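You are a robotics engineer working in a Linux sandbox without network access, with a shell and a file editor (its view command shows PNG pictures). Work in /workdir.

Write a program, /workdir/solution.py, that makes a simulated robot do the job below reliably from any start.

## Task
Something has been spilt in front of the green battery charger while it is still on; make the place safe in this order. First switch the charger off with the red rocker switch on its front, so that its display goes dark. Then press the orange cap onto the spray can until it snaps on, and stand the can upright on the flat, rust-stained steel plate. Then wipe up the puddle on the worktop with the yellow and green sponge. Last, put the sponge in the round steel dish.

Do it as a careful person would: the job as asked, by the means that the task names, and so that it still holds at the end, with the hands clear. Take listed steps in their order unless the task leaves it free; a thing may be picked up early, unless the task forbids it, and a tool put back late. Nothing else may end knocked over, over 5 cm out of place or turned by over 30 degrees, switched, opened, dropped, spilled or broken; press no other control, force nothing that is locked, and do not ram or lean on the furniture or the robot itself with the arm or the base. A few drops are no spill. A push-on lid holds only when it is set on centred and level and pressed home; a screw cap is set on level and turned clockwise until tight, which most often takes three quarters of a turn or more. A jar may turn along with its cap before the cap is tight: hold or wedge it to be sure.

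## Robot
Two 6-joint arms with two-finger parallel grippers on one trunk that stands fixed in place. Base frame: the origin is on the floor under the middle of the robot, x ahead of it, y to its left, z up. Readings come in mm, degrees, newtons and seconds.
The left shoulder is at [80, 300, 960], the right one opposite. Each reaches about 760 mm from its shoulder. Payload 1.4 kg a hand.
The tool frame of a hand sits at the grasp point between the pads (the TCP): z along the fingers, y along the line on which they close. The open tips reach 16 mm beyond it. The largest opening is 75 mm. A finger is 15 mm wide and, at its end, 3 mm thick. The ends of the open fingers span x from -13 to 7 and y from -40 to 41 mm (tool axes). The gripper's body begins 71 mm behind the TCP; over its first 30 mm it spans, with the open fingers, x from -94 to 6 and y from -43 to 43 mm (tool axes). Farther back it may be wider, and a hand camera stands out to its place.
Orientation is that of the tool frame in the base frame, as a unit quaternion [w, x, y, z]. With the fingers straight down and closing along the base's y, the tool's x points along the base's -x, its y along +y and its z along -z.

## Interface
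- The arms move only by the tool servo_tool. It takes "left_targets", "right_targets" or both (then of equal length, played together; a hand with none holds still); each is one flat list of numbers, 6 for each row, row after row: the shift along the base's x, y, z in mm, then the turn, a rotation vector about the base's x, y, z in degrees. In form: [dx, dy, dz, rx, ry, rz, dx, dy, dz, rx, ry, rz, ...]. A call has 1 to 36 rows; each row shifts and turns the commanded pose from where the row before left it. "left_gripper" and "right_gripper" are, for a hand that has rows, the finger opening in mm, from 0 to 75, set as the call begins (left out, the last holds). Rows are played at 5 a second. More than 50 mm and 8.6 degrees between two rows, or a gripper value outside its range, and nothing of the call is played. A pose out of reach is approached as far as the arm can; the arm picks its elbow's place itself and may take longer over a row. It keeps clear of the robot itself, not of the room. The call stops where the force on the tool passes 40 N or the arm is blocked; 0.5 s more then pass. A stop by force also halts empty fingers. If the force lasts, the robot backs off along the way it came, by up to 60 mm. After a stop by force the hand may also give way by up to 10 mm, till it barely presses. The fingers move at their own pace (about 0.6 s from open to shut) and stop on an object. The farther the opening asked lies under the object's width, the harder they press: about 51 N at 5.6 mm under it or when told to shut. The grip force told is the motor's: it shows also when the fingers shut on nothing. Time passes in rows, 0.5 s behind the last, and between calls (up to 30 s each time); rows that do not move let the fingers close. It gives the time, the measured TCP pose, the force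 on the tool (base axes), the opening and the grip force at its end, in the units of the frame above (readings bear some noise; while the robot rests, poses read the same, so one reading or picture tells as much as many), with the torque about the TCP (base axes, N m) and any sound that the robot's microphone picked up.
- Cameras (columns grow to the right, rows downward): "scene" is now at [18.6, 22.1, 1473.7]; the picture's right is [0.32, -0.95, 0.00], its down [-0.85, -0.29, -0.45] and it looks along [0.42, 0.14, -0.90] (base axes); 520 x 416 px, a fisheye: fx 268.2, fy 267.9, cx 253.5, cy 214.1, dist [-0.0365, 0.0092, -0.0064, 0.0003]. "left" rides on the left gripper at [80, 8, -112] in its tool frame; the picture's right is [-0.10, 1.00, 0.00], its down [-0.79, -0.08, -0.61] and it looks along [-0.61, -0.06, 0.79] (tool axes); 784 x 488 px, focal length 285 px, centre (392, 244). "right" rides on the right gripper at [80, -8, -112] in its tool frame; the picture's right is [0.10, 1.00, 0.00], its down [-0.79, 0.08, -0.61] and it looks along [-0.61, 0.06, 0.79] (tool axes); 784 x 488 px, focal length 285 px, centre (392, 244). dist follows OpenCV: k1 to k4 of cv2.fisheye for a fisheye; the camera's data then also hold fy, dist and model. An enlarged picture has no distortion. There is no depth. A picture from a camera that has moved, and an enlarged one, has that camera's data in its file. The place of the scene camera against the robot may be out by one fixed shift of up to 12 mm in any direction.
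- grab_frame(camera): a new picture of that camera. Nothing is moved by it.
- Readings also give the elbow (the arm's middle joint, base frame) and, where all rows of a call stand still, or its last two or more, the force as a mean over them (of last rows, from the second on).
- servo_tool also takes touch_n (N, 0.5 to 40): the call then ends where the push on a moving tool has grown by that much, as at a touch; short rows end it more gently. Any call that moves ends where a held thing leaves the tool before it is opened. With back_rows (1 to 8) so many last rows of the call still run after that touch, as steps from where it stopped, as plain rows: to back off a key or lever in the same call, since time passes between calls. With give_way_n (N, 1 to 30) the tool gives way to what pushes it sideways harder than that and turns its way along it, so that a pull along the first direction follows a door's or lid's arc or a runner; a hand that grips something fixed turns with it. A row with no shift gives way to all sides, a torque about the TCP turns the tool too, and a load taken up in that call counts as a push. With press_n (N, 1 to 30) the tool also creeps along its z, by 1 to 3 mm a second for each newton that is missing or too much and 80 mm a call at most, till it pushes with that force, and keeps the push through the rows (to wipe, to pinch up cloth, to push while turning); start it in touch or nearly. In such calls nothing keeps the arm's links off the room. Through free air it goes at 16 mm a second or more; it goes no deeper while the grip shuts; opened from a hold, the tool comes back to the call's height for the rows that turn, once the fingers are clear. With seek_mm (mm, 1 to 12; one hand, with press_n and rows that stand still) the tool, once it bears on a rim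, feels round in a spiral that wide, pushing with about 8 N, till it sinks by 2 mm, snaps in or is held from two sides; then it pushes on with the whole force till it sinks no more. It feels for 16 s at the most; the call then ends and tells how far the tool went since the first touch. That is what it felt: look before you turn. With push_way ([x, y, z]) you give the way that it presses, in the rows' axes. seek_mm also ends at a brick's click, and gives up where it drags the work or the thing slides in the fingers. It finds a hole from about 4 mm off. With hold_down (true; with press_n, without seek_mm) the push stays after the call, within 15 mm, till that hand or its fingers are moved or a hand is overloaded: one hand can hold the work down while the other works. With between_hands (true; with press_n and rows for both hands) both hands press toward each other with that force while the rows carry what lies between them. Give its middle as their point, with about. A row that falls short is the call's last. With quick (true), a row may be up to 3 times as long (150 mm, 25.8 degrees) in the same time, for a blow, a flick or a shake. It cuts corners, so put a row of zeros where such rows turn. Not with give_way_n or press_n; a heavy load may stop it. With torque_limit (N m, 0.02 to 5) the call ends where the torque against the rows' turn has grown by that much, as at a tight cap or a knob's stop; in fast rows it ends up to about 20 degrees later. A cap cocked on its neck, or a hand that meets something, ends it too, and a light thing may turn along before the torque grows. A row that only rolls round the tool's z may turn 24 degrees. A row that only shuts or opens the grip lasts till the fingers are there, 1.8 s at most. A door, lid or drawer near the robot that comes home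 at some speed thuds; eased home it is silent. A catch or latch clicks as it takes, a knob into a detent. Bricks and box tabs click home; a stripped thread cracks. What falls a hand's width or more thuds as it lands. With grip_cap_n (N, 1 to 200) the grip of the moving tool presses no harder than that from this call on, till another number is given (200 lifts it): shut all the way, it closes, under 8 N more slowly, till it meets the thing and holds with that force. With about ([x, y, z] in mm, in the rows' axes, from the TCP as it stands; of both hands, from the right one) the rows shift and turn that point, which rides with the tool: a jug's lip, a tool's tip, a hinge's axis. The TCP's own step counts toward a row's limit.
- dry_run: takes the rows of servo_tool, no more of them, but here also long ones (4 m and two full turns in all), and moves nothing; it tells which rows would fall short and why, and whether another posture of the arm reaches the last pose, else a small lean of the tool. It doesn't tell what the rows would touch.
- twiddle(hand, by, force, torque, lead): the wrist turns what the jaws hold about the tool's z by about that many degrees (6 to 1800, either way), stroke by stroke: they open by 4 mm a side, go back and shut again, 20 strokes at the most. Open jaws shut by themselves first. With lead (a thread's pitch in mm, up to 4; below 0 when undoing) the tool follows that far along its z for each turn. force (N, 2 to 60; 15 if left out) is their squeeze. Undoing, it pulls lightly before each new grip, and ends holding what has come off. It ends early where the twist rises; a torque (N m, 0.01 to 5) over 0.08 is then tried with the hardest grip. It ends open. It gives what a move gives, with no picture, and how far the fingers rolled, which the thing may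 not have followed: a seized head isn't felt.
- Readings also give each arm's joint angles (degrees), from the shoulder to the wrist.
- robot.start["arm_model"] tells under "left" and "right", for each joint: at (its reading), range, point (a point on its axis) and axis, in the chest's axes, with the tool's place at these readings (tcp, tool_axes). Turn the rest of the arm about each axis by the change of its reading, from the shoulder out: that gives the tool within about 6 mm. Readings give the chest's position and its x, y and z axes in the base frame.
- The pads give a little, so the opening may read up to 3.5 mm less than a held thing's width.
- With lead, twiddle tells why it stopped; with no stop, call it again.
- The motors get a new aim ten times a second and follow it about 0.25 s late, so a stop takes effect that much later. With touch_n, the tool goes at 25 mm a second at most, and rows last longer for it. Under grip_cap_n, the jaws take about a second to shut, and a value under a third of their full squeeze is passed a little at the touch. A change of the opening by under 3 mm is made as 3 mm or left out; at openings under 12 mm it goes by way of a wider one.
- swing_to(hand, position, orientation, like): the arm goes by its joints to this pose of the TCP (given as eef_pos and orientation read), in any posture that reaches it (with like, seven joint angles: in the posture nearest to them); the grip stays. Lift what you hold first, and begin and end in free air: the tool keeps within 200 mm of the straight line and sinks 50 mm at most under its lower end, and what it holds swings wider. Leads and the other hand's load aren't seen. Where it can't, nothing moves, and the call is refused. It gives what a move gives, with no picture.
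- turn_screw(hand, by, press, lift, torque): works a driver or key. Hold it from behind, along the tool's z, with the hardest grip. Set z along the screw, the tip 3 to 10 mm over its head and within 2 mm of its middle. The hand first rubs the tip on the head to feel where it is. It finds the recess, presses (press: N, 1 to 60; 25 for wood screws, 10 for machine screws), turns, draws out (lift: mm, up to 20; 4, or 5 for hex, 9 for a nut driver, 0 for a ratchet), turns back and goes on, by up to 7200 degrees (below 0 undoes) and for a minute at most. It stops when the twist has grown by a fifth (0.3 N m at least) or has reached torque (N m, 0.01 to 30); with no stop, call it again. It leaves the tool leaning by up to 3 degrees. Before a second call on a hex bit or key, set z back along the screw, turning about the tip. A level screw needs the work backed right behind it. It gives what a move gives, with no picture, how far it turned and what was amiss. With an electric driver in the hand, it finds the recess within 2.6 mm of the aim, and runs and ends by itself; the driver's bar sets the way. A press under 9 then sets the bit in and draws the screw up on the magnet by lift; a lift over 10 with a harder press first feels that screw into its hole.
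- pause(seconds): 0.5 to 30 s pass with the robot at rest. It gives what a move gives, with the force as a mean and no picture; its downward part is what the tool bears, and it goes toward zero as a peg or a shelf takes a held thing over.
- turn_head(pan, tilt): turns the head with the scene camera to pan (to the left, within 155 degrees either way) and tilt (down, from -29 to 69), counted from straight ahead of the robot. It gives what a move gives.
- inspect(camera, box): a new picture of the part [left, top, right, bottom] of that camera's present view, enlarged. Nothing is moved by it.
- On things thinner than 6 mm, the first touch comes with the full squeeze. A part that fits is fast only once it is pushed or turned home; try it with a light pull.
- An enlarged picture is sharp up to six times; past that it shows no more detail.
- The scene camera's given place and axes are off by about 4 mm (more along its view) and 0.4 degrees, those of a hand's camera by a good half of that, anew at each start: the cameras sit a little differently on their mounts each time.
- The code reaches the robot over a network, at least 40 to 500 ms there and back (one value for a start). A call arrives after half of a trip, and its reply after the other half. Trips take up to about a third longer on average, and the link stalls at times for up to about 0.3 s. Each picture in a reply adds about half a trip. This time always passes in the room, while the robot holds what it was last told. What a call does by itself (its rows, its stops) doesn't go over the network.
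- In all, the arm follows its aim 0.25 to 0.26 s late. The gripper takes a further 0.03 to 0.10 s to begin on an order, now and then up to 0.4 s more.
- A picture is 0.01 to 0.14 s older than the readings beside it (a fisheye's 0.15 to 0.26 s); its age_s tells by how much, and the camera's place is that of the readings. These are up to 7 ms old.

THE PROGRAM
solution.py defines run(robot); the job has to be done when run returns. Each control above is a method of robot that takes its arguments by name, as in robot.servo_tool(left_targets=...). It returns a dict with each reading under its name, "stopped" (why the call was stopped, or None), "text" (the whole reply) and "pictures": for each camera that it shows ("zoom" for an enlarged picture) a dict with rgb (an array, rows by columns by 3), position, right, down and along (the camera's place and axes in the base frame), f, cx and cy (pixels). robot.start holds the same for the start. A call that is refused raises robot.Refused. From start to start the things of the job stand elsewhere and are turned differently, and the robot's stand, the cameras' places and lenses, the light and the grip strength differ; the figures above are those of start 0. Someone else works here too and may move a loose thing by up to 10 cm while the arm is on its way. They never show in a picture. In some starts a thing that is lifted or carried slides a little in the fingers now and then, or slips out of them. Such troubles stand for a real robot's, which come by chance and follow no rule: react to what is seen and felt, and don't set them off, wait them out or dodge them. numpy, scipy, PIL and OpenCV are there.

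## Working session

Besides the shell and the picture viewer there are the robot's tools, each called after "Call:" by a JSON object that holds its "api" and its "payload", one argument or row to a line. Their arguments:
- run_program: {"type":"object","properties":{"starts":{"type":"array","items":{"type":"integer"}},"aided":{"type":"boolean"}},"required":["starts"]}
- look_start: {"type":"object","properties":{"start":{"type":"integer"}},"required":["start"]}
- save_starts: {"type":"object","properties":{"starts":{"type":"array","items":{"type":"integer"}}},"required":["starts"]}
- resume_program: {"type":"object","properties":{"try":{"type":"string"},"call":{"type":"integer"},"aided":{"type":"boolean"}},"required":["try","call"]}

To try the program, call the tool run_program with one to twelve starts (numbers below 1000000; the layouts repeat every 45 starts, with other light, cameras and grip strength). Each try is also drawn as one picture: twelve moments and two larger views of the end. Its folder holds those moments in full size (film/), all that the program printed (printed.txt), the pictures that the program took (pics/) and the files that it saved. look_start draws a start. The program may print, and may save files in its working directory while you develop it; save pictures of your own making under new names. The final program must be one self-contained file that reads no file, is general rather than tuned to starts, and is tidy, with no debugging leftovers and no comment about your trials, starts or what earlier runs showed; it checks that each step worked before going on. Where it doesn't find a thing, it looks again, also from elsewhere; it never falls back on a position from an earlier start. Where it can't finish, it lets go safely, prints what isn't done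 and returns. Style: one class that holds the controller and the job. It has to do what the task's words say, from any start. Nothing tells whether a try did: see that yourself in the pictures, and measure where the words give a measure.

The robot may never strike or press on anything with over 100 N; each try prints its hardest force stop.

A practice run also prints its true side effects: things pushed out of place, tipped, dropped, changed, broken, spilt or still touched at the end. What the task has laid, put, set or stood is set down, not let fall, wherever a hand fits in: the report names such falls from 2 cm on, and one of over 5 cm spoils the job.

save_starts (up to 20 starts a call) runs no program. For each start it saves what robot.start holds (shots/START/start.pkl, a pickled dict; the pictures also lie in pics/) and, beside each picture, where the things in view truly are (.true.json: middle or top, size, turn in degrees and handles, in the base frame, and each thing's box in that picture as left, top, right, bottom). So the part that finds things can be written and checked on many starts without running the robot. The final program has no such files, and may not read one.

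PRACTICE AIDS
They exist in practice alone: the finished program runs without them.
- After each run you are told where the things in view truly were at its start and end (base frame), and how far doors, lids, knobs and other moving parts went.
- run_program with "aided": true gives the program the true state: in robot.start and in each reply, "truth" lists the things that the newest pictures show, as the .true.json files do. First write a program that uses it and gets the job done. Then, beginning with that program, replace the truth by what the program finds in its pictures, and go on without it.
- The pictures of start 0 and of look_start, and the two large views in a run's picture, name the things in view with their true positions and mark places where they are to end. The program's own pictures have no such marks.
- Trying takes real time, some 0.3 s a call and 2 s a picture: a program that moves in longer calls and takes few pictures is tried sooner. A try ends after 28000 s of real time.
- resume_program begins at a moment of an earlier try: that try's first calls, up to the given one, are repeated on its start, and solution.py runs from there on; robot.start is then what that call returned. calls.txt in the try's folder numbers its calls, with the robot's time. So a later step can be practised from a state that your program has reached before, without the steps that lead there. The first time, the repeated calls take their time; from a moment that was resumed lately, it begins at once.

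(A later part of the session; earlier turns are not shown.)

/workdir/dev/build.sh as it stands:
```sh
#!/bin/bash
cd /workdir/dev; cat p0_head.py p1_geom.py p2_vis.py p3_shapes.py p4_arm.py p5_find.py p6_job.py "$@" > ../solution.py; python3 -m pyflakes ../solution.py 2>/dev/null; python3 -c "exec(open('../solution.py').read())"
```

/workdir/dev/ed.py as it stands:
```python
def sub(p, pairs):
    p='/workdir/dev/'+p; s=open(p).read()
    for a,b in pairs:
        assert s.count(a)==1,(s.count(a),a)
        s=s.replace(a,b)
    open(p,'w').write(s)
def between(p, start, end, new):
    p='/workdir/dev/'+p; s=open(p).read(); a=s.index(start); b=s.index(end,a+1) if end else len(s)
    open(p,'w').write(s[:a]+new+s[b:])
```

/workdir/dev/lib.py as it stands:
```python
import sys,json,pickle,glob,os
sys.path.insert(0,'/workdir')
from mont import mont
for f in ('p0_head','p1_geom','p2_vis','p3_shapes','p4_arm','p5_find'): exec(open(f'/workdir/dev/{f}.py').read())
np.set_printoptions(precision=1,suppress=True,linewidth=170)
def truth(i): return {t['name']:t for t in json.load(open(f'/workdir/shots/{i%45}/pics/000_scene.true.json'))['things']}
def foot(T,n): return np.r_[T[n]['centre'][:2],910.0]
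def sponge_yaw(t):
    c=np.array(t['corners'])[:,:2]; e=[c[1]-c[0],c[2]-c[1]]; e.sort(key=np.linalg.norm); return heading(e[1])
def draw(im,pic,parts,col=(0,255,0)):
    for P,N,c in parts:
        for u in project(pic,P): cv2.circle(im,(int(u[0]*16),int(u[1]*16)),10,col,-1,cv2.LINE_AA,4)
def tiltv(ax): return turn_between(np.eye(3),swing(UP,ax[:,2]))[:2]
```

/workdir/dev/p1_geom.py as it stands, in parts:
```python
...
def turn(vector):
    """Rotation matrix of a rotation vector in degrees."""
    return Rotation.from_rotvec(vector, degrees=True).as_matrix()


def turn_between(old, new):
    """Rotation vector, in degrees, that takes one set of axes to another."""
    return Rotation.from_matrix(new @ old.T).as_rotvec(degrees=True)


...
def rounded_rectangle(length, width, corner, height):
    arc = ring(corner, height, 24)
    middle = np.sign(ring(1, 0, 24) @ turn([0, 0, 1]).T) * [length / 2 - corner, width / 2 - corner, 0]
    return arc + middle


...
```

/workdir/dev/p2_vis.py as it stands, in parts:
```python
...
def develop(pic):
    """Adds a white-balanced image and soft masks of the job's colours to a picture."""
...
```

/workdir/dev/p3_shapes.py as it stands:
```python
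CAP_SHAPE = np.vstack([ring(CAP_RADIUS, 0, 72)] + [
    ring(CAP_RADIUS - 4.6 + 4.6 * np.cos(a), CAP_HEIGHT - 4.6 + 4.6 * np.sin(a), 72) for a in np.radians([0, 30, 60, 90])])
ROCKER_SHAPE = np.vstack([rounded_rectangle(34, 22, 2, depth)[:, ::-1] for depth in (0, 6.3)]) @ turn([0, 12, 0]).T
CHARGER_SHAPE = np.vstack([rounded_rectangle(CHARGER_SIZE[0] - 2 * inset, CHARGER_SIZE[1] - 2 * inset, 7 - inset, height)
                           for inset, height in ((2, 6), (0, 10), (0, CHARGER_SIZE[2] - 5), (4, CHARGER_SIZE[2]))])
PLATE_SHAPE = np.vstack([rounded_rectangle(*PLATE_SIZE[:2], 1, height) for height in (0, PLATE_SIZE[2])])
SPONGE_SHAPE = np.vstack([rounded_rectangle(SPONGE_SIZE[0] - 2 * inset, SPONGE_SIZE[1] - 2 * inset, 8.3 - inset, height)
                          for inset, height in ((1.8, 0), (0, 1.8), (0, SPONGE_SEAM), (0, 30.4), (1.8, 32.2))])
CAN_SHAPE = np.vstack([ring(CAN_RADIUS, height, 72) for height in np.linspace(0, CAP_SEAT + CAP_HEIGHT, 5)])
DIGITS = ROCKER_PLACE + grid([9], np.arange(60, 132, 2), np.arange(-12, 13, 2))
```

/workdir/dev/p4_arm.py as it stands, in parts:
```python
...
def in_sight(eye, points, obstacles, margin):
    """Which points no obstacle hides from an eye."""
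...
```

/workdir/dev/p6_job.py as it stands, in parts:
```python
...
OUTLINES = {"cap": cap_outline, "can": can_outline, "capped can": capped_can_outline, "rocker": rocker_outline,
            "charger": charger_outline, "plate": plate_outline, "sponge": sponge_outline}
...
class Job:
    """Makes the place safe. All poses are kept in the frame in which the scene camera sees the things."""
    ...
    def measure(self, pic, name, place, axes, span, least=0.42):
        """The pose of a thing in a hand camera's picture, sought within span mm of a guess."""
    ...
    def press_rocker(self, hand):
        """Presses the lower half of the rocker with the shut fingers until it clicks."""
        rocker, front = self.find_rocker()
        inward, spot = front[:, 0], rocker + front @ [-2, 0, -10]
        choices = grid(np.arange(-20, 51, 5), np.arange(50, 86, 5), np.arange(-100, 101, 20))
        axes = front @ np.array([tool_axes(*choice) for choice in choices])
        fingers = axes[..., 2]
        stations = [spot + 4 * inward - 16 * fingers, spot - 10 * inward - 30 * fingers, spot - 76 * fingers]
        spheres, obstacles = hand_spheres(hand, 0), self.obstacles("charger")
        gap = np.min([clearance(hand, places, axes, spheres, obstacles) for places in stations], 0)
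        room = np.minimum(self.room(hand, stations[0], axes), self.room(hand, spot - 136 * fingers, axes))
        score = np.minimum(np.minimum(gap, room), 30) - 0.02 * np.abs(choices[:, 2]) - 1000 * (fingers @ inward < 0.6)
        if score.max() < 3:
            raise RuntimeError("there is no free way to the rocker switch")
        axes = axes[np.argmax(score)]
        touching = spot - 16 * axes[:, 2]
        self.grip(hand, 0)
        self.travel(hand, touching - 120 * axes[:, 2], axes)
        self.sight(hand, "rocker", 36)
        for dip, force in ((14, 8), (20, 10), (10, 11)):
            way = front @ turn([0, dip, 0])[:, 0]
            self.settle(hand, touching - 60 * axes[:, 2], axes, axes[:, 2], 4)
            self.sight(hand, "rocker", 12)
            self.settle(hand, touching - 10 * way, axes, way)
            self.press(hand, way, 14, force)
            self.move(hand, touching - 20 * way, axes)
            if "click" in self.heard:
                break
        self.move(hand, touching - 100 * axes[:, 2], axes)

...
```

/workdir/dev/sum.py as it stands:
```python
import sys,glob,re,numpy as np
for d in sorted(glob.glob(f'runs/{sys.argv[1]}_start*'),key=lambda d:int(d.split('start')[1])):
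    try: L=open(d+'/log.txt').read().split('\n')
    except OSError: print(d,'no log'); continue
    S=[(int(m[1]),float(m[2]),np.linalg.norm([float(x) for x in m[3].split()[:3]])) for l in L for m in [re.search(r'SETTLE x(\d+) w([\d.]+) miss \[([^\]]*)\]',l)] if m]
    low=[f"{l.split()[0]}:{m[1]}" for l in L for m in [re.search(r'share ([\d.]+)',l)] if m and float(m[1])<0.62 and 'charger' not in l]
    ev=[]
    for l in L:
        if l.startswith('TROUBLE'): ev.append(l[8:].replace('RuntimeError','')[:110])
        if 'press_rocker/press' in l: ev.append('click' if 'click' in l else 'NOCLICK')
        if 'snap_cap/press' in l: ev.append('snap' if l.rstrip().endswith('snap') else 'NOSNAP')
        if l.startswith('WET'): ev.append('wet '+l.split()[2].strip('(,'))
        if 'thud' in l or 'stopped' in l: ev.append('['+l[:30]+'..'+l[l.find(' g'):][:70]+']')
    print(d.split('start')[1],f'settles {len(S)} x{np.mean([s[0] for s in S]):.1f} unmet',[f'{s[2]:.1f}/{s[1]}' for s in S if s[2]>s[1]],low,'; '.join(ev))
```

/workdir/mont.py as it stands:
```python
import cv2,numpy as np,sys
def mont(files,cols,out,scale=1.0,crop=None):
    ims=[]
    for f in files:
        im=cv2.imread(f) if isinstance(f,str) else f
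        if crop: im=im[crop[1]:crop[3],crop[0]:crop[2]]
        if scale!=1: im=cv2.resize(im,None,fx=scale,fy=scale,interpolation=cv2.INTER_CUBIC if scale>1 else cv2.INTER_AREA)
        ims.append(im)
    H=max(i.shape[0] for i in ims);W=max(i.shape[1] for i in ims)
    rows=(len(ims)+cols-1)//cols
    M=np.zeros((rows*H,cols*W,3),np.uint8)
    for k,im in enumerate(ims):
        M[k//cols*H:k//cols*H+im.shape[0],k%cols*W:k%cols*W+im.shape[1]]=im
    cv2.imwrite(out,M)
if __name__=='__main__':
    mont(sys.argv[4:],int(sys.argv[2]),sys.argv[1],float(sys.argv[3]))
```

View /workdir/v/m1.png

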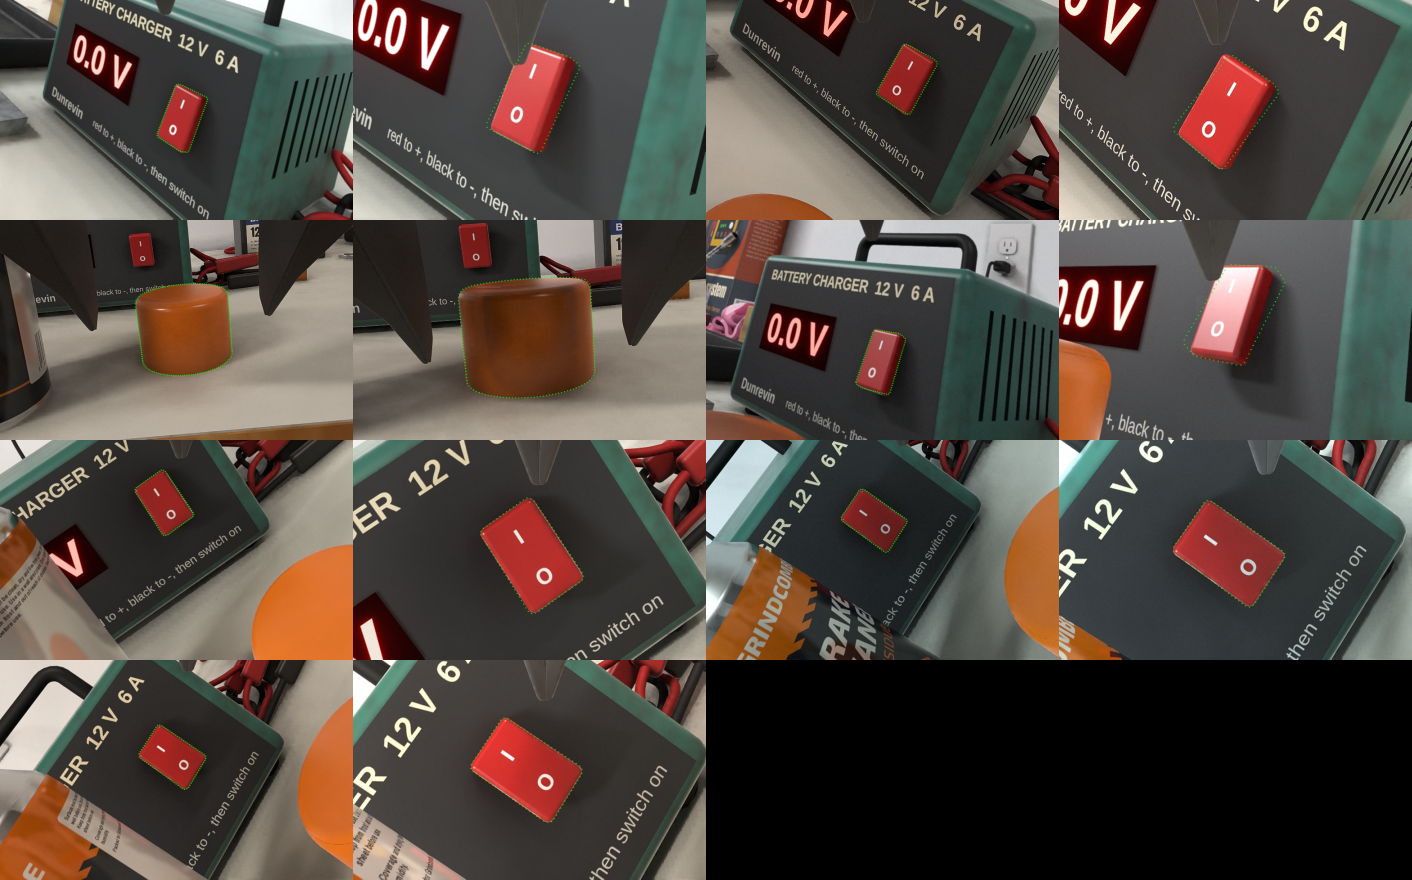

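```bash
cd /workdir; cat > dev/an15.py <<'EOF'
exec(open('dev/lib.py').read()); exec(open('dev/p6_job.py').read())
j=Job.__new__(Job)
_fit=fit
def fit(*a):
    global LAST
    LAST=_fit(*a); return LAST
F=sorted(glob.glob('runs/022_start6/fit*rocker.pkl')+glob.glob('runs/022_start[7-9]/fit0*rocker.pkl')+glob.glob('runs/022_start1[01]/fit0*rocker.pkl')+glob.glob('runs/020_start*/fit0*rocker.pkl'))
D=[pickle.load(open(f,'rb')) for f in F]; P=[develop(d[0]) for d in D]
for L,W,T,tilt in ((34,22,6.3,0),(34,22,8,0),(34,22,10,0),(34,22,8,4),(34.5,22,9,2)):
    ROCKER_SHAPE=np.vstack([rounded_rectangle(L,W,2,depth)[:,::-1] for depth in (0,T)])@turn([0,tilt,0]).T
    R=[];ims=[]
    for pic,(_,name,place,axes,a,k) in zip(P,D):
        j.measure(pic,name,place,axes,a[0],0); p,ax,share=LAST; R.append((share,turn_between(axes,ax)[1],*(p-place)))
        im=pic['rgb'][...,::-1].copy(); draw(im,pic,OUTLINES[name](pic,p,ax)); ims.append(im[::-1,::-1])
    R=np.array(R); print(L,W,T,tilt,np.round(R[:,0]*100).astype(int),R[::2,1],R[1::2,2])
    if T==8 and tilt==0: mont(ims[1::2],3,'v/m1.png',0.6)
EOF
python3 dev/an15.py
```

```text
34 22 6.3 0 [100 100 100 100 100  91 100  88 100 100 100  93 100 100 100 100 100 100] [ 0.   0.5 -0.6  1.5 -2.2 -0.7  0.   0.1  0. ] [ 1.8  1.1  3.2  1.8 -0.7 -2.3 -0.5  0.4  0.7]
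34 22 8 0 [100 100 100 100 100  92 100  88 100 100 100  93 100 100 100 100 100 100] [-0.7  0.9 -1.3  2.  -2.6 -0.3  0.4  0.   0.1] [ 2.   1.6  3.4  3.6  0.1  0.1 -0.3  0.5  0.7]
34 22 10 0 [100 100 100 100 100  93  78  47  80  81  74  75 100 100 100 100 100 100] [-1.2  1.4 -0.1  1.1 -1.8 -1.3  0.6  0.1  0.2] [ 2.   2.1  3.5  9.6  1.  18.9 -0.3  0.5  0.7]
34 22 8 4 [100 100 100 100 100  92 100  88 100  84  98  67 100 100 100 100 100 100] [-0.3 -0.1 -0.2 -0.6 -4.3 -2.6 -0.5 -0.3 -0.1] [ 1.5  1.2  3.1  3.1 -1.4 -2.8  0.1  0.9  0.5]
34.5 22 9 2 [100 100 100 100 100  91  98  88 100  92  94  72 100 100 100 100 100 100] [ 0.4  1.4 -1.7  0.6 -3.9 -0.9 -0.  -0.   0. ] [4.3 3.4 5.7 6.  2.  1.8 2.3 3.1 2.9]
```

View /workdir/v/m1.png

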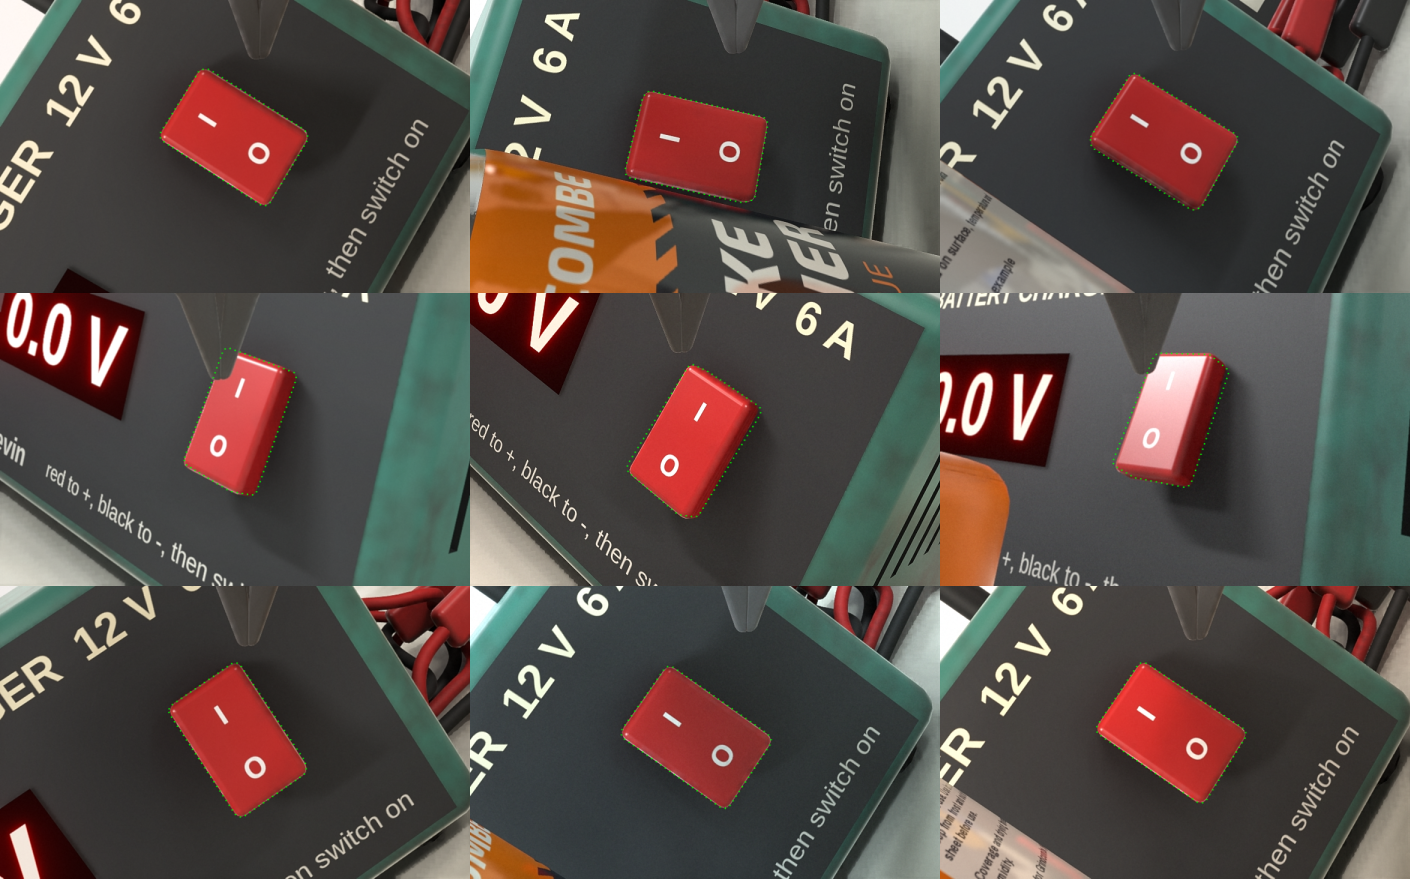

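```bash
cd /workdir; cat > /tmp/ed5.py <<'EOF'
exec(open('/workdir/dev/ed.py').read())
sub('p3_shapes.py',[("for depth in (0, 6.3)]) @ turn([0, 12, 0]).T","for depth in (0, 7)])")])
sub('p6_job.py',[('''        score = np.minimum(np.minimum(gap, room), 30) - 0.02 * np.abs(choices[:, 2]) - 1000 * (fingers @ inward < 0.6)
''','''        seen = np.mean([in_sight(spot + axes @ [80, 0, -back], np.tile(rocker, (len(axes), 1)), obstacles, margin)
                        for back in (188, 248) for margin in (5, 15)], 0)
        score = np.minimum(gap, room).clip(None, 30) - 0.02 * np.abs(choices[:, 2]) - 8 * (1 - seen)
        score[fingers @ inward < 0.6] = 0
''')])
EOF
python3 /tmp/ed5.py; dev/build.sh dbg.py
```

```text
(no output)
```

Call:
{"api": "run_program", "payload": {
  "starts": [4,5,6,7,10,11,25,32]
}}

```text
start 4: the program ran to its end; ended at 456 s after 256 calls; force stops 0; side effects: none; picture: runs/026_start4/film.png
truly, at the start (base frame, mm): charger switch middle [669.0, 180.0, 979.0], turned to 12.0 degrees (shut -12.0, open 12.0); brake cleaner can middle [523.0, 253.0, 991.0], turned -105.0 degrees; steel plate middle [570.0, 365.0, 916.0], turned 0.0 degrees; sponge middle [519.0, -225.0, 926.0]; steel parts dish middle [681.0, -305.0, 931.0], turned 94.0 degrees; lid middle [550.0, 140.0, 933.0], turned -90.0 degrees; eighth drawer middle [660.0, -505.0, 757.0], slid to 0.0 (shut 0.0, open 420.0); air chuck middle [775.0, -492.0, 919.0], turned -180.0 degrees; 13 mm wrench middle [816.0, -160.0, 914.0], turned 10.0 degrees; air hose middle [841.0, -325.0, 916.0]
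truly, at the end (base frame, mm): charger switch middle [669.0, 180.0, 977.0], turned to -12.0 degrees (shut -12.0, open 12.0); brake cleaner can middle [573.0, 368.0, 1003.0], turned -92.0 degrees; steel plate middle [570.0, 365.0, 916.0], turned 0.0 degrees; sponge middle [542.0, -168.0, 926.0]; steel parts dish middle [681.0, -305.0, 931.0], turned 94.0 degrees; lid middle [573.0, 368.0, 1075.0], turned -93.0 degrees; socket case lid middle [621.0, 634.0, 920.0], turned to -0.0 degrees (shut 180.0, open 0.0)
truly, parts that move: charger switch turns from -12 (shut) to 12 (open) degrees: 12 at the start, -12 to 12 on the way, -12 at the end; eighth drawer slides from 0 (shut) to 420 (open) mm: 0 at the start, 0 to 0 on the way, 0 at the end; socket case lid turns from 180 (shut) to 0 (open) degrees: -0 at the start, -0 to -0 on the way, -0 at the end; seventh drawer slides from 0 (shut) to 420 (open) mm: 0 at the start, 0 to 0 on the way, 0 at the end; sixth drawer slides from 0 (shut) to 420 (open) mm: 0 at the start, 0 to 0 on the way, 0 at the end; nail slides from 0 (shut) to 32 (open) mm: 0 at the start, 0 to 0 on the way, 0 at the end
Trouble: the plate is not to be seen.
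Trouble: the plate is not to be seen.
Trouble: the plate is not to be seen.
Trouble: the plate is not to be seen.
Trouble: the right arm was stopped (stopped in row 3 (right hand): the held thing left the tool; the commanded pose is now the measured one).
Trouble: the right arm was stopped (stopped in row 33 (right hand): the held thing left the tool; the commanded pose is now the measured one).
Trouble: the right arm was stopped (stopped in row 33 (right hand): the held thing left the tool; the commanded pose is now the measured one).
Trouble: the right arm was stopped (stopped in row 33 (right hand): the held thing left the tool; the commanded pose is now the measured one).
Trouble: the right arm was stopped (stopped in row 33 (right hand): the held thing left the tool; the commanded pose is now the measured one).
Not done: wipe up the puddle; put the sponge in the dish.

start 5: the program ran to its end; ended at 295 s after 140 calls; force stops 0; side effects: none; picture: runs/026_start5/film.png
truly, at the start (base frame, mm): charger switch middle [669.0, 180.0, 979.0], turned to 12.0 degrees (shut -12.0, open 12.0); brake cleaner can middle [544.0, 231.0, 991.0], turned 176.0 degrees; steel plate middle [560.0, 356.0, 916.0], turned -11.0 degrees; sponge middle [505.0, -207.0, 926.0]; steel parts dish middle [665.0, -378.0, 931.0], turned 82.0 degrees; eighth drawer middle [660.0, -505.0, 757.0], slid to 0.0 (shut 0.0, open 420.0); lid middle [550.0, 140.0, 933.0], turned -90.0 degrees; 13 mm wrench middle [816.0, -160.0, 914.0], turned 10.0 degrees; air hose middle [841.0, -325.0, 916.0]
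truly, at the end (base frame, mm): charger switch middle [669.0, 180.0, 977.0], turned to -12.0 degrees (shut -12.0, open 12.0); brake cleaner can middle [554.0, 351.0, 1003.0], turned -175.0 degrees; steel plate middle [560.0, 356.0, 916.0], turned -11.0 degrees; sponge middle [672.0, -379.0, 940.0]; steel parts dish middle [665.0, -378.0, 931.0], turned 82.0 degrees; lid middle [554.0, 351.0, 1075.0], turned -134.0 degrees; socket case lid middle [621.0, 634.0, 920.0], turned to -0.0 degrees (shut 180.0, open 0.0)
truly, parts that move: charger switch turns from -12 (shut) to 12 (open) degrees: 12 at the start, -12 to 12 on the way, -12 at the end; eighth drawer slides from 0 (shut) to 420 (open) mm: 0 at the start, 0 to 0 on the way, 0 at the end; socket case lid turns from 180 (shut) to 0 (open) degrees: -0 at the start, -0 to -0 on the way, -0 at the end; seventh drawer slides from 0 (shut) to 420 (open) mm: 0 at the start, 0 to 0 on the way, 0 at the end; nail slides from 0 (shut) to 32 (open) mm: 0 at the start, 0 to 0 on the way, 0 at the end; sixth drawer slides from 0 (shut) to 420 (open) mm: 0 at the start, 0 to 0 on the way, 0 at the end; test button slides from 0 (shut) to 2 (open) mm: -0 at the start, -0 to -0 on the way, -0 at the end; light button slides from 0 (shut) to 2 (open) mm: -0 at the start, -0 to -0 on the way, -0 at the end
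The job is done.

start 6: the program ran to its end; ended at 320 s after 161 calls; force stops 0; side effects: none; picture: runs/026_start6/film.png
truly, at the start (base frame, mm): charger switch middle [669.0, 130.0, 979.0], turned to 12.0 degrees (shut -12.0, open 12.0); brake cleaner can middle [501.0, 175.0, 991.0], turned 179.0 degrees; steel plate middle [570.0, 315.0, 916.0], turned 0.0 degrees; sponge middle [574.0, -253.0, 926.0]; steel parts dish middle [576.0, -410.0, 931.0], turned 171.0 degrees; lid middle [550.0, 90.0, 933.0], turned -90.0 degrees; socket case lid middle [621.0, 584.0, 920.0], turned to -0.0 degrees (shut 180.0, open 0.0); sixth drawer middle [660.0, 530.0, 757.0], slid to 0.0 (shut 0.0, open 420.0); battery charger middle [750.0, 190.0, 997.0], turned -90.0 degrees; eighth drawer middle [660.0, -555.0, 757.0], slid to 0.0 (shut 0.0, open 420.0); black charger lead middle [780.0, 186.0, 915.0]; red charger lead middle [767.0, 137.0, 921.0]; seventh drawer middle [660.0, -1.0, 757.0], slid to 0.0 (shut 0.0, open 420.0); 13 mm wrench middle [816.0, -210.0, 914.0], turned 10.0 degrees; air chuck middle [775.0, -542.0, 919.0], turned -180.0 degrees
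truly, at the end (base frame, mm): charger switch middle [669.0, 130.0, 977.0], turned to -12.0 degrees (shut -12.0, open 12.0); brake cleaner can middle [578.0, 311.0, 1003.0], turned -164.0 degrees; steel plate middle [570.0, 315.0, 916.0], turned 0.0 degrees; sponge middle [582.0, -412.0, 940.0]; steel parts dish middle [576.0, -410.0, 931.0], turned 171.0 degrees; lid middle [578.0, 311.0, 1075.0], turned -121.0 degrees; socket case lid middle [621.0, 584.0, 920.0], turned to -0.0 degrees (shut 180.0, open 0.0)
truly, parts that move: charger switch turns from -12 (shut) to 12 (open) degrees: 12 at the start, -12 to 12 on the way, -12 at the end; socket case lid turns from 180 (shut) to 0 (open) degrees: -0 at the start, -0 to -0 on the way, -0 at the end; sixth drawer slides from 0 (shut) to 420 (open) mm: 0 at the start, 0 to 0 on the way, 0 at the end; eighth drawer slides from 0 (shut) to 420 (open) mm: 0 at the start, 0 to 0 on the way, 0 at the end; seventh drawer slides from 0 (shut) to 420 (open) mm: 0 at the start, 0 to 0 on the way, 0 at the end; nail slides from 0 (shut) to 32 (open) mm: 0 at the start, 0 to 0 on the way, 0 at the end; test button slides from 0 (shut) to 2 (open) mm: -0 at the start, -0 to -0 on the way, -0 at the end; light button slides from 0 (shut) to 2 (open) mm: -0 at the start, -0 to -0 on the way, -0 at the end
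The job is done.

start 7: the program ran to its end; ended at 345 s after 172 calls; force stops 0; side effects: none; picture: runs/026_start7/film.png
truly, at the start (base frame, mm): charger switch middle [619.0, 130.0, 979.0], turned to 12.0 degrees (shut -12.0, open 12.0); brake cleaner can middle [524.0, 200.0, 991.0], turned 101.0 degrees; steel plate middle [528.0, 327.0, 916.0], turned 179.0 degrees; sponge middle [458.0, -275.0, 926.0]; steel parts dish middle [525.0, -417.0, 931.0], turned -176.0 degrees; lid middle [500.0, 90.0, 933.0], turned -90.0 degrees; socket case lid middle [571.0, 584.0, 920.0], turned to -0.0 degrees (shut 180.0, open 0.0); sixth drawer middle [610.0, 530.0, 757.0], slid to 0.0 (shut 0.0, open 420.0); eighth drawer middle [610.0, -555.0, 757.0], slid to 0.0 (shut 0.0, open 420.0); battery charger middle [700.0, 190.0, 997.0], turned -90.0 degrees; black charger lead middle [730.0, 186.0, 915.0]; red charger lead middle [717.0, 137.0, 921.0]; seventh drawer middle [610.0, -1.0, 757.0], slid to 0.0 (shut 0.0, open 420.0)
truly, at the end (base frame, mm): charger switch middle [619.0, 130.0, 977.0], turned to -12.0 degrees (shut -12.0, open 12.0); brake cleaner can middle [542.0, 331.0, 1003.0], turned 121.0 degrees; steel plate middle [528.0, 327.0, 916.0], turned 179.0 degrees; sponge middle [485.0, -212.0, 926.0]; steel parts dish middle [525.0, -417.0, 931.0], turned -176.0 degrees; lid middle [542.0, 331.0, 1075.0], turned -72.0 degrees; socket case lid middle [571.0, 584.0, 920.0], turned to -0.0 degrees (shut 180.0, open 0.0)
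truly, parts that move: charger switch turns from -12 (shut) to 12 (open) degrees: 12 at the start, -12 to 12 on the way, -12 at the end; socket case lid turns from 180 (shut) to 0 (open) degrees: -0 at the start, -0 to -0 on the way, -0 at the end; sixth drawer slides from 0 (shut) to 420 (open) mm: 0 at the start, 0 to 0 on the way, 0 at the end; eighth drawer slides from 0 (shut) to 420 (open) mm: 0 at the start, 0 to 0 on the way, 0 at the end; seventh drawer slides from 0 (shut) to 420 (open) mm: 0 at the start, 0 to 0 on the way, 0 at the end; nail slides from 0 (shut) to 32 (open) mm: 0 at the start, 0 to 0 on the way, 0 at the end; test button slides from 0 (shut) to 2 (open) mm: -0 at the start, -0 to -0 on the way, -0 at the end
Trouble: the right arm was stopped (stopped in row 3 (right hand): the held thing left the tool; the commanded pose is now the measured one).
Trouble: the right arm was stopped (stopped in row 32 (right hand): the held thing left the tool; the commanded pose is now the measured one).
Trouble: the right arm was stopped (stopped in row 33 (right hand): the held thing left the tool; the commanded pose is now the measured one).
Trouble: the right arm was stopped (stopped in row 32 (right hand): the held thing left the tool; the commanded pose is now the measured one).
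Trouble: the right arm was stopped (stopped in row 32 (right hand): the held thing left the tool; the commanded pose is now the measured one).
Not done: wipe up the puddle; put the sponge in the dish.

start 10: the program ran to its end; ended at 230 s after 146 calls; force stops 0; side effects: none; picture: runs/026_start10/film.png
truly, at the start (base frame, mm): charger switch middle [619.0, 180.0, 979.0], turned to 12.0 degrees (shut -12.0, open 12.0); brake cleaner can middle [457.0, 236.0, 991.0], turned 26.0 degrees; steel plate middle [520.0, 365.0, 916.0], turned 0.0 degrees; sponge middle [540.0, -207.0, 926.0]; steel parts dish middle [547.0, -361.0, 931.0], turned 8.0 degrees; lid middle [500.0, 140.0, 933.0], turned -90.0 degrees; eighth drawer middle [610.0, -505.0, 757.0], slid to 0.0 (shut 0.0, open 420.0); battery charger middle [700.0, 240.0, 997.0], turned -90.0 degrees; seventh drawer middle [610.0, 49.0, 757.0], slid to 0.0 (shut 0.0, open 420.0); socket case lid middle [571.0, 634.0, 920.0], turned to -0.0 degrees (shut 180.0, open 0.0); red charger lead middle [717.0, 187.0, 921.0]; black charger lead middle [730.0, 236.0, 915.0]; sixth drawer middle [610.0, 580.0, 757.0], slid to 0.0 (shut 0.0, open 420.0)
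truly, at the end (base frame, mm): charger switch middle [619.0, 180.0, 977.0], turned to -12.0 degrees (shut -12.0, open 12.0); brake cleaner can middle [517.0, 366.0, 1003.0], turned 44.0 degrees; steel plate middle [520.0, 365.0, 916.0], turned 0.0 degrees; sponge middle [556.0, -360.0, 940.0]; steel parts dish middle [547.0, -361.0, 931.0], turned 8.0 degrees; lid middle [517.0, 366.0, 1075.0], turned -114.0 degrees; socket case lid middle [571.0, 634.0, 920.0], turned to -0.0 degrees (shut 180.0, open 0.0)
truly, parts that move: charger switch turns from -12 (shut) to 12 (open) degrees: 12 at the start, -12 to 12 on the way, -12 at the end; eighth drawer slides from 0 (shut) to 420 (open) mm: 0 at the start, 0 to 0 on the way, 0 at the end; seventh drawer slides from 0 (shut) to 420 (open) mm: 0 at the start, 0 to 0 on the way, 0 at the end; socket case lid turns from 180 (shut) to 0 (open) degrees: -0 at the start, -0 to -0 on the way, -0 at the end; sixth drawer slides from 0 (shut) to 420 (open) mm: 0 at the start, 0 to 0 on the way, 0 at the end; nail slides from 0 (shut) to 32 (open) mm: 0 at the start, 0 to 0 on the way, 0 at the end; test button slides from 0 (shut) to 2 (open) mm: -0 at the start, -0 to -0 on the way, -0 at the end; air switch turns from -12 (shut) to 12 (open) degrees: -12 at the start, -12 to -12 on the way, -12 at the end
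The job is done.

start 11: the program ran to its end; ended at 298 s after 161 calls; force stops 0; side effects: none; picture: runs/026_start11/film.png
truly, at the start (base frame, mm): charger switch middle [669.0, 130.0, 979.0], turned to 12.0 degrees (shut -12.0, open 12.0); brake cleaner can middle [502.0, 204.0, 991.0], turned -92.0 degrees; steel plate middle [570.0, 315.0, 916.0], turned 0.0 degrees; sponge middle [606.0, -261.0, 926.0]; steel parts dish middle [612.0, -424.0, 931.0], turned 7.0 degrees; lid middle [550.0, 90.0, 933.0], turned -90.0 degrees; socket case lid middle [621.0, 584.0, 920.0], turned to -0.0 degrees (shut 180.0, open 0.0); sixth drawer middle [660.0, 530.0, 757.0], slid to 0.0 (shut 0.0, open 420.0); battery charger middle [750.0, 190.0, 997.0], turned -90.0 degrees; eighth drawer middle [660.0, -555.0, 757.0], slid to 0.0 (shut 0.0, open 420.0); black charger lead middle [780.0, 186.0, 915.0]; red charger lead middle [767.0, 137.0, 921.0]; seventh drawer middle [660.0, -1.0, 757.0], slid to 0.0 (shut 0.0, open 420.0); 13 mm wrench middle [816.0, -210.0, 914.0], turned 10.0 degrees; air chuck middle [775.0, -542.0, 919.0], turned -180.0 degrees; air hose middle [841.0, -375.0, 916.0]
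truly, at the end (base frame, mm): charger switch middle [669.0, 130.0, 977.0], turned to -12.0 degrees (shut -12.0, open 12.0); brake cleaner can middle [628.0, 280.0, 1003.0], turned -81.0 degrees; steel plate middle [570.0, 315.0, 916.0], turned 0.0 degrees; sponge middle [613.0, -420.0, 940.0]; steel parts dish middle [612.0, -424.0, 931.0], turned 7.0 degrees; socket case lid middle [621.0, 584.0, 920.0], turned to -0.0 degrees (shut 180.0, open 0.0); lid middle [628.0, 280.0, 1075.0], turned -99.0 degrees
truly, parts that move: charger switch turns from -12 (shut) to 12 (open) degrees: 12 at the start, -12 to 12 on the way, -12 at the end; socket case lid turns from 180 (shut) to 0 (open) degrees: -0 at the start, -0 to -0 on the way, -0 at the end; sixth drawer slides from 0 (shut) to 420 (open) mm: 0 at the start, 0 to 0 on the way, 0 at the end; eighth drawer slides from 0 (shut) to 420 (open) mm: 0 at the start, 0 to 0 on the way, 0 at the end; seventh drawer slides from 0 (shut) to 420 (open) mm: 0 at the start, 0 to 0 on the way, 0 at the end; nail slides from 0 (shut) to 32 (open) mm: 0 at the start, 0 to 0 on the way, 0 at the end; test button slides from 0 (shut) to 2 (open) mm: -0 at the start, -0 to -0 on the way, -0 at the end; light button slides from 0 (shut) to 2 (open) mm: -0 at the start, -0 to -0 on the way, -0 at the end
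The job is done.

start 25: the program ran to its end; ended at 215 s after 136 calls; force stops 0; side effects: none; picture: runs/026_start25/film.png
truly, at the start (base frame, mm): charger switch middle [619.0, 180.0, 979.0], turned to 12.0 degrees (shut -12.0, open 12.0); brake cleaner can middle [552.0, 255.0, 991.0], turned -11.0 degrees; steel plate middle [520.0, 365.0, 916.0], turned 0.0 degrees; sponge middle [460.0, -276.0, 926.0]; steel parts dish middle [610.0, -280.0, 931.0], turned -90.0 degrees; lid middle [500.0, 140.0, 933.0], turned -90.0 degrees; eighth drawer middle [610.0, -505.0, 757.0], slid to 0.0 (shut 0.0, open 420.0)
truly, at the end (base frame, mm): charger switch middle [619.0, 180.0, 977.0], turned to -11.9 degrees (shut -12.0, open 12.0); brake cleaner can middle [528.0, 371.0, 1003.0], turned 2.0 degrees; steel plate middle [520.0, 365.0, 916.0], turned 0.0 degrees; sponge middle [611.0, -283.0, 940.0]; steel parts dish middle [610.0, -280.0, 931.0], turned -90.0 degrees; lid middle [528.0, 371.0, 1075.0], turned -61.0 degrees; socket case lid middle [571.0, 634.0, 920.0], turned to -0.0 degrees (shut 180.0, open 0.0)
truly, parts that move: charger switch turns from -12 (shut) to 12 (open) degrees: 12 at the start, -11.9 to 12 on the way, -11.9 at the end; eighth drawer slides from 0 (shut) to 420 (open) mm: 0 at the start, 0 to 0 on the way, 0 at the end; socket case lid turns from 180 (shut) to 0 (open) degrees: -0 at the start, -0 to -0 on the way, -0 at the end; seventh drawer slides from 0 (shut) to 420 (open) mm: 0 at the start, 0 to 0 on the way, 0 at the end; nail slides from 0 (shut) to 32 (open) mm: 0 at the start, 0 to 0 on the way, 0 at the end; sixth drawer slides from 0 (shut) to 420 (open) mm: 0 at the start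, 0 to 0 on the way, 0 at the end; test button slides from 0 (shut) to 2 (open) mm: -0 at the start, -0 to -0 on the way, -0 at the end; light button slides from 0 (shut) to 2 (open) mm: -0 at the start, -0 to -0 on the way, -0 at the end
The job is done.

start 32: the program ran to its end; ended at 192 s after 159 calls; force stops 0; side effects: sponge was laid on the spill, not wiped over it; picture: runs/026_start32/film.png
truly, at the start (base frame, mm): charger switch middle [669.0, 180.0, 979.0], turned to 12.0 degrees (shut -12.0, open 12.0); brake cleaner can middle [510.0, 221.0, 991.0], turned 178.0 degrees; steel plate middle [560.0, 339.0, 916.0], turned 1.0 degrees; sponge middle [611.0, -200.0, 926.0]; steel parts dish middle [625.0, -403.0, 931.0], turned -52.0 degrees; lid middle [550.0, 140.0, 933.0], turned -90.0 degrees; eighth drawer middle [660.0, -505.0, 757.0], slid to 0.0 (shut 0.0, open 420.0); air chuck middle [775.0, -492.0, 919.0], turned -180.0 degrees; 13 mm wrench middle [816.0, -160.0, 914.0], turned 10.0 degrees; air hose middle [841.0, -325.0, 916.0]
truly, at the end (base frame, mm): charger switch middle [669.0, 180.0, 977.0], turned to -12.0 degrees (shut -12.0, open 12.0); brake cleaner can middle [508.0, 221.0, 991.0], turned 178.0 degrees; steel plate middle [560.0, 339.0, 916.0], turned 1.0 degrees; sponge middle [611.0, -200.0, 926.0]; steel parts dish middle [625.0, -403.0, 931.0], turned -52.0 degrees; lid middle [508.0, 221.0, 1063.0], turned -138.0 degrees; socket case lid middle [621.0, 634.0, 920.0], turned to -0.0 degrees (shut 180.0, open 0.0)
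truly, parts that move: charger switch turns from -12 (shut) to 12 (open) degrees: 12 at the start, -12 to 12 on the way, -12 at the end; eighth drawer slides from 0 (shut) to 420 (open) mm: 0 at the start, 0 to 0 on the way, 0 at the end; socket case lid turns from 180 (shut) to 0 (open) degrees: -0 at the start, -0 to -0 on the way, -0 at the end; seventh drawer slides from 0 (shut) to 420 (open) mm: 0 at the start, 0 to 0 on the way, 0 at the end
Trouble: the plate is not to be seen.
Trouble: the plate is not to be seen.
Trouble: the plate is not to be seen.
Trouble: the plate is not to be seen.
Trouble: the plate is not to be seen.
Not done: stand the can on the plate; wipe up the puddle; put the sponge in the dish.
```

```bash
cd /workdir; python3 dev/sum.py 026
```

```text
4 settles 45 x1.2 unmet [] ['fit19_cap:0.60'] click; snap; stand_can ('the plate is not to be seen'); stand_can ('the plate is not to be seen'); stand_can ('the plate is not to be seen'); stand_can ('the plate is not to be seen'); wet 1371; [t266 take_sponge/grasp_sponge .. g7 stopped in row 3 (right hand): the held thing left the tool; the c]; wipe ('the right arm was stopped (stopped in row 3 (right hand): the held thing left the tool; the commanded p; [TROUBLE wipe RuntimeError('the..)]; [t306 wipe/scrub n33 [37.3 -39... g6 stopped in row 33 (right hand): the held thing left the tool; the ]; wipe ('the right arm was stopped (stopped in row 33 (right hand): the held thing left the tool; the commanded ; [TROUBLE wipe RuntimeError('the..)]; [t345 wipe/scrub n33 [37.3 -39... g7 stopped in row 33 (right hand): the held thing left the tool; the ]; wipe ('the right arm was stopped (stopped in row 33 (right hand): the held thing left the tool; the commanded ; [TROUBLE wipe RuntimeError('the..)]; [t385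 wipe/scrub n33 [37.3 -39... g7 stopped in row 33 (right hand): the held thing left the tool; the ]; wipe ('the right arm was stopped (stopped in row 33 (right hand): the held thing left the tool; the commanded ; [TROUBLE wipe RuntimeError('the..)]; [t426 wipe/scrub n33 [37.3 -39... g7 stopped in row 33 (right hand): the held thing left the tool; the ]; wipe ('the right arm was stopped (stopped in row 33 (right hand): the held thing left the tool; the commanded ; [TROUBLE wipe RuntimeError('the..)]
5 settles 37 x1.5 unmet ['6.7/4.0', '4.6/1.8'] [] click; snap; wet 1346; wet None
6 settles 43 x1.3 unmet [] ['fit20_cap:0.56'] click; snap; wet 1400; wet None
7 settles 44 x1.2 unmet [] [] NOCLICK; snap; wet 1342; [t157 take_sponge/grasp_sponge .. g6 stopped in row 3 (right hand): the held thing left the tool; the c]; wipe ('the right arm was stopped (stopped in row 3 (right hand): the held thing left the tool; the commanded p; [TROUBLE wipe RuntimeError('the..)]; [t195 wipe/scrub n33 [32.6 -39... g6 stopped in row 32 (right hand): the held thing left the tool; the ]; wipe ('the right arm was stopped (stopped in row 32 (right hand): the held thing left the tool; the commanded ; [TROUBLE wipe RuntimeError('the..)]; [t236 wipe/scrub n33 [32.6 -39... g7 stopped in row 33 (right hand): the held thing left the tool; the ]; wipe ('the right arm was stopped (stopped in row 33 (right hand): the held thing left the tool; the commanded ; [TROUBLE wipe RuntimeError('the..)]; [t276 wipe/scrub n33 [32.6 -39... g6 stopped in row 32 (right hand): the held thing left the tool; the ]; wipe ('the right arm was stopped (stopped in row 32 (right hand): the held thing left the tool; the commanded ; [TROUBLE wipe RuntimeError('the..)]; [t315 wipe/scrub n33 [32.6 -39... g7 stopped in row 32 (right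 hand): the held thing left the tool; the ]; wipe ('the right arm was stopped (stopped in row 32 (right hand): the held thing left the tool; the commanded ; [TROUBLE wipe RuntimeError('the..)]
10 settles 37 x1.4 unmet [] [] click; snap; wet 1390; wet None
11 settles 43 x1.4 unmet ['9.1/4.0', '10.1/3.5', '4.1/2.5'] ['fit12_cap:0.52', 'fit13_cap:0.56'] click; snap; wet 1421; wet None
25 settles 37 x1.4 unmet [] ['fit13_cap:0.57', 'fit19_cap:0.57'] click; snap; wet 1399; [t159 take_up/grip n5 [0. 0. 0... g8 stopped in row 2 (right hand): the held thing left the tool; the c]; wet None
32 settles 20 x1.5 unmet [] ['fit19_cap:0.50', 'fit21_cap:0.50'] click; NOSNAP; snap; stand_can ('the plate is not to be seen'); stand_can ('the plate is not to be seen'); stand_can ('the plate is not to be seen'); stand_can ('the plate is not to be seen'); stand_can ('the plate is not to be seen')
```

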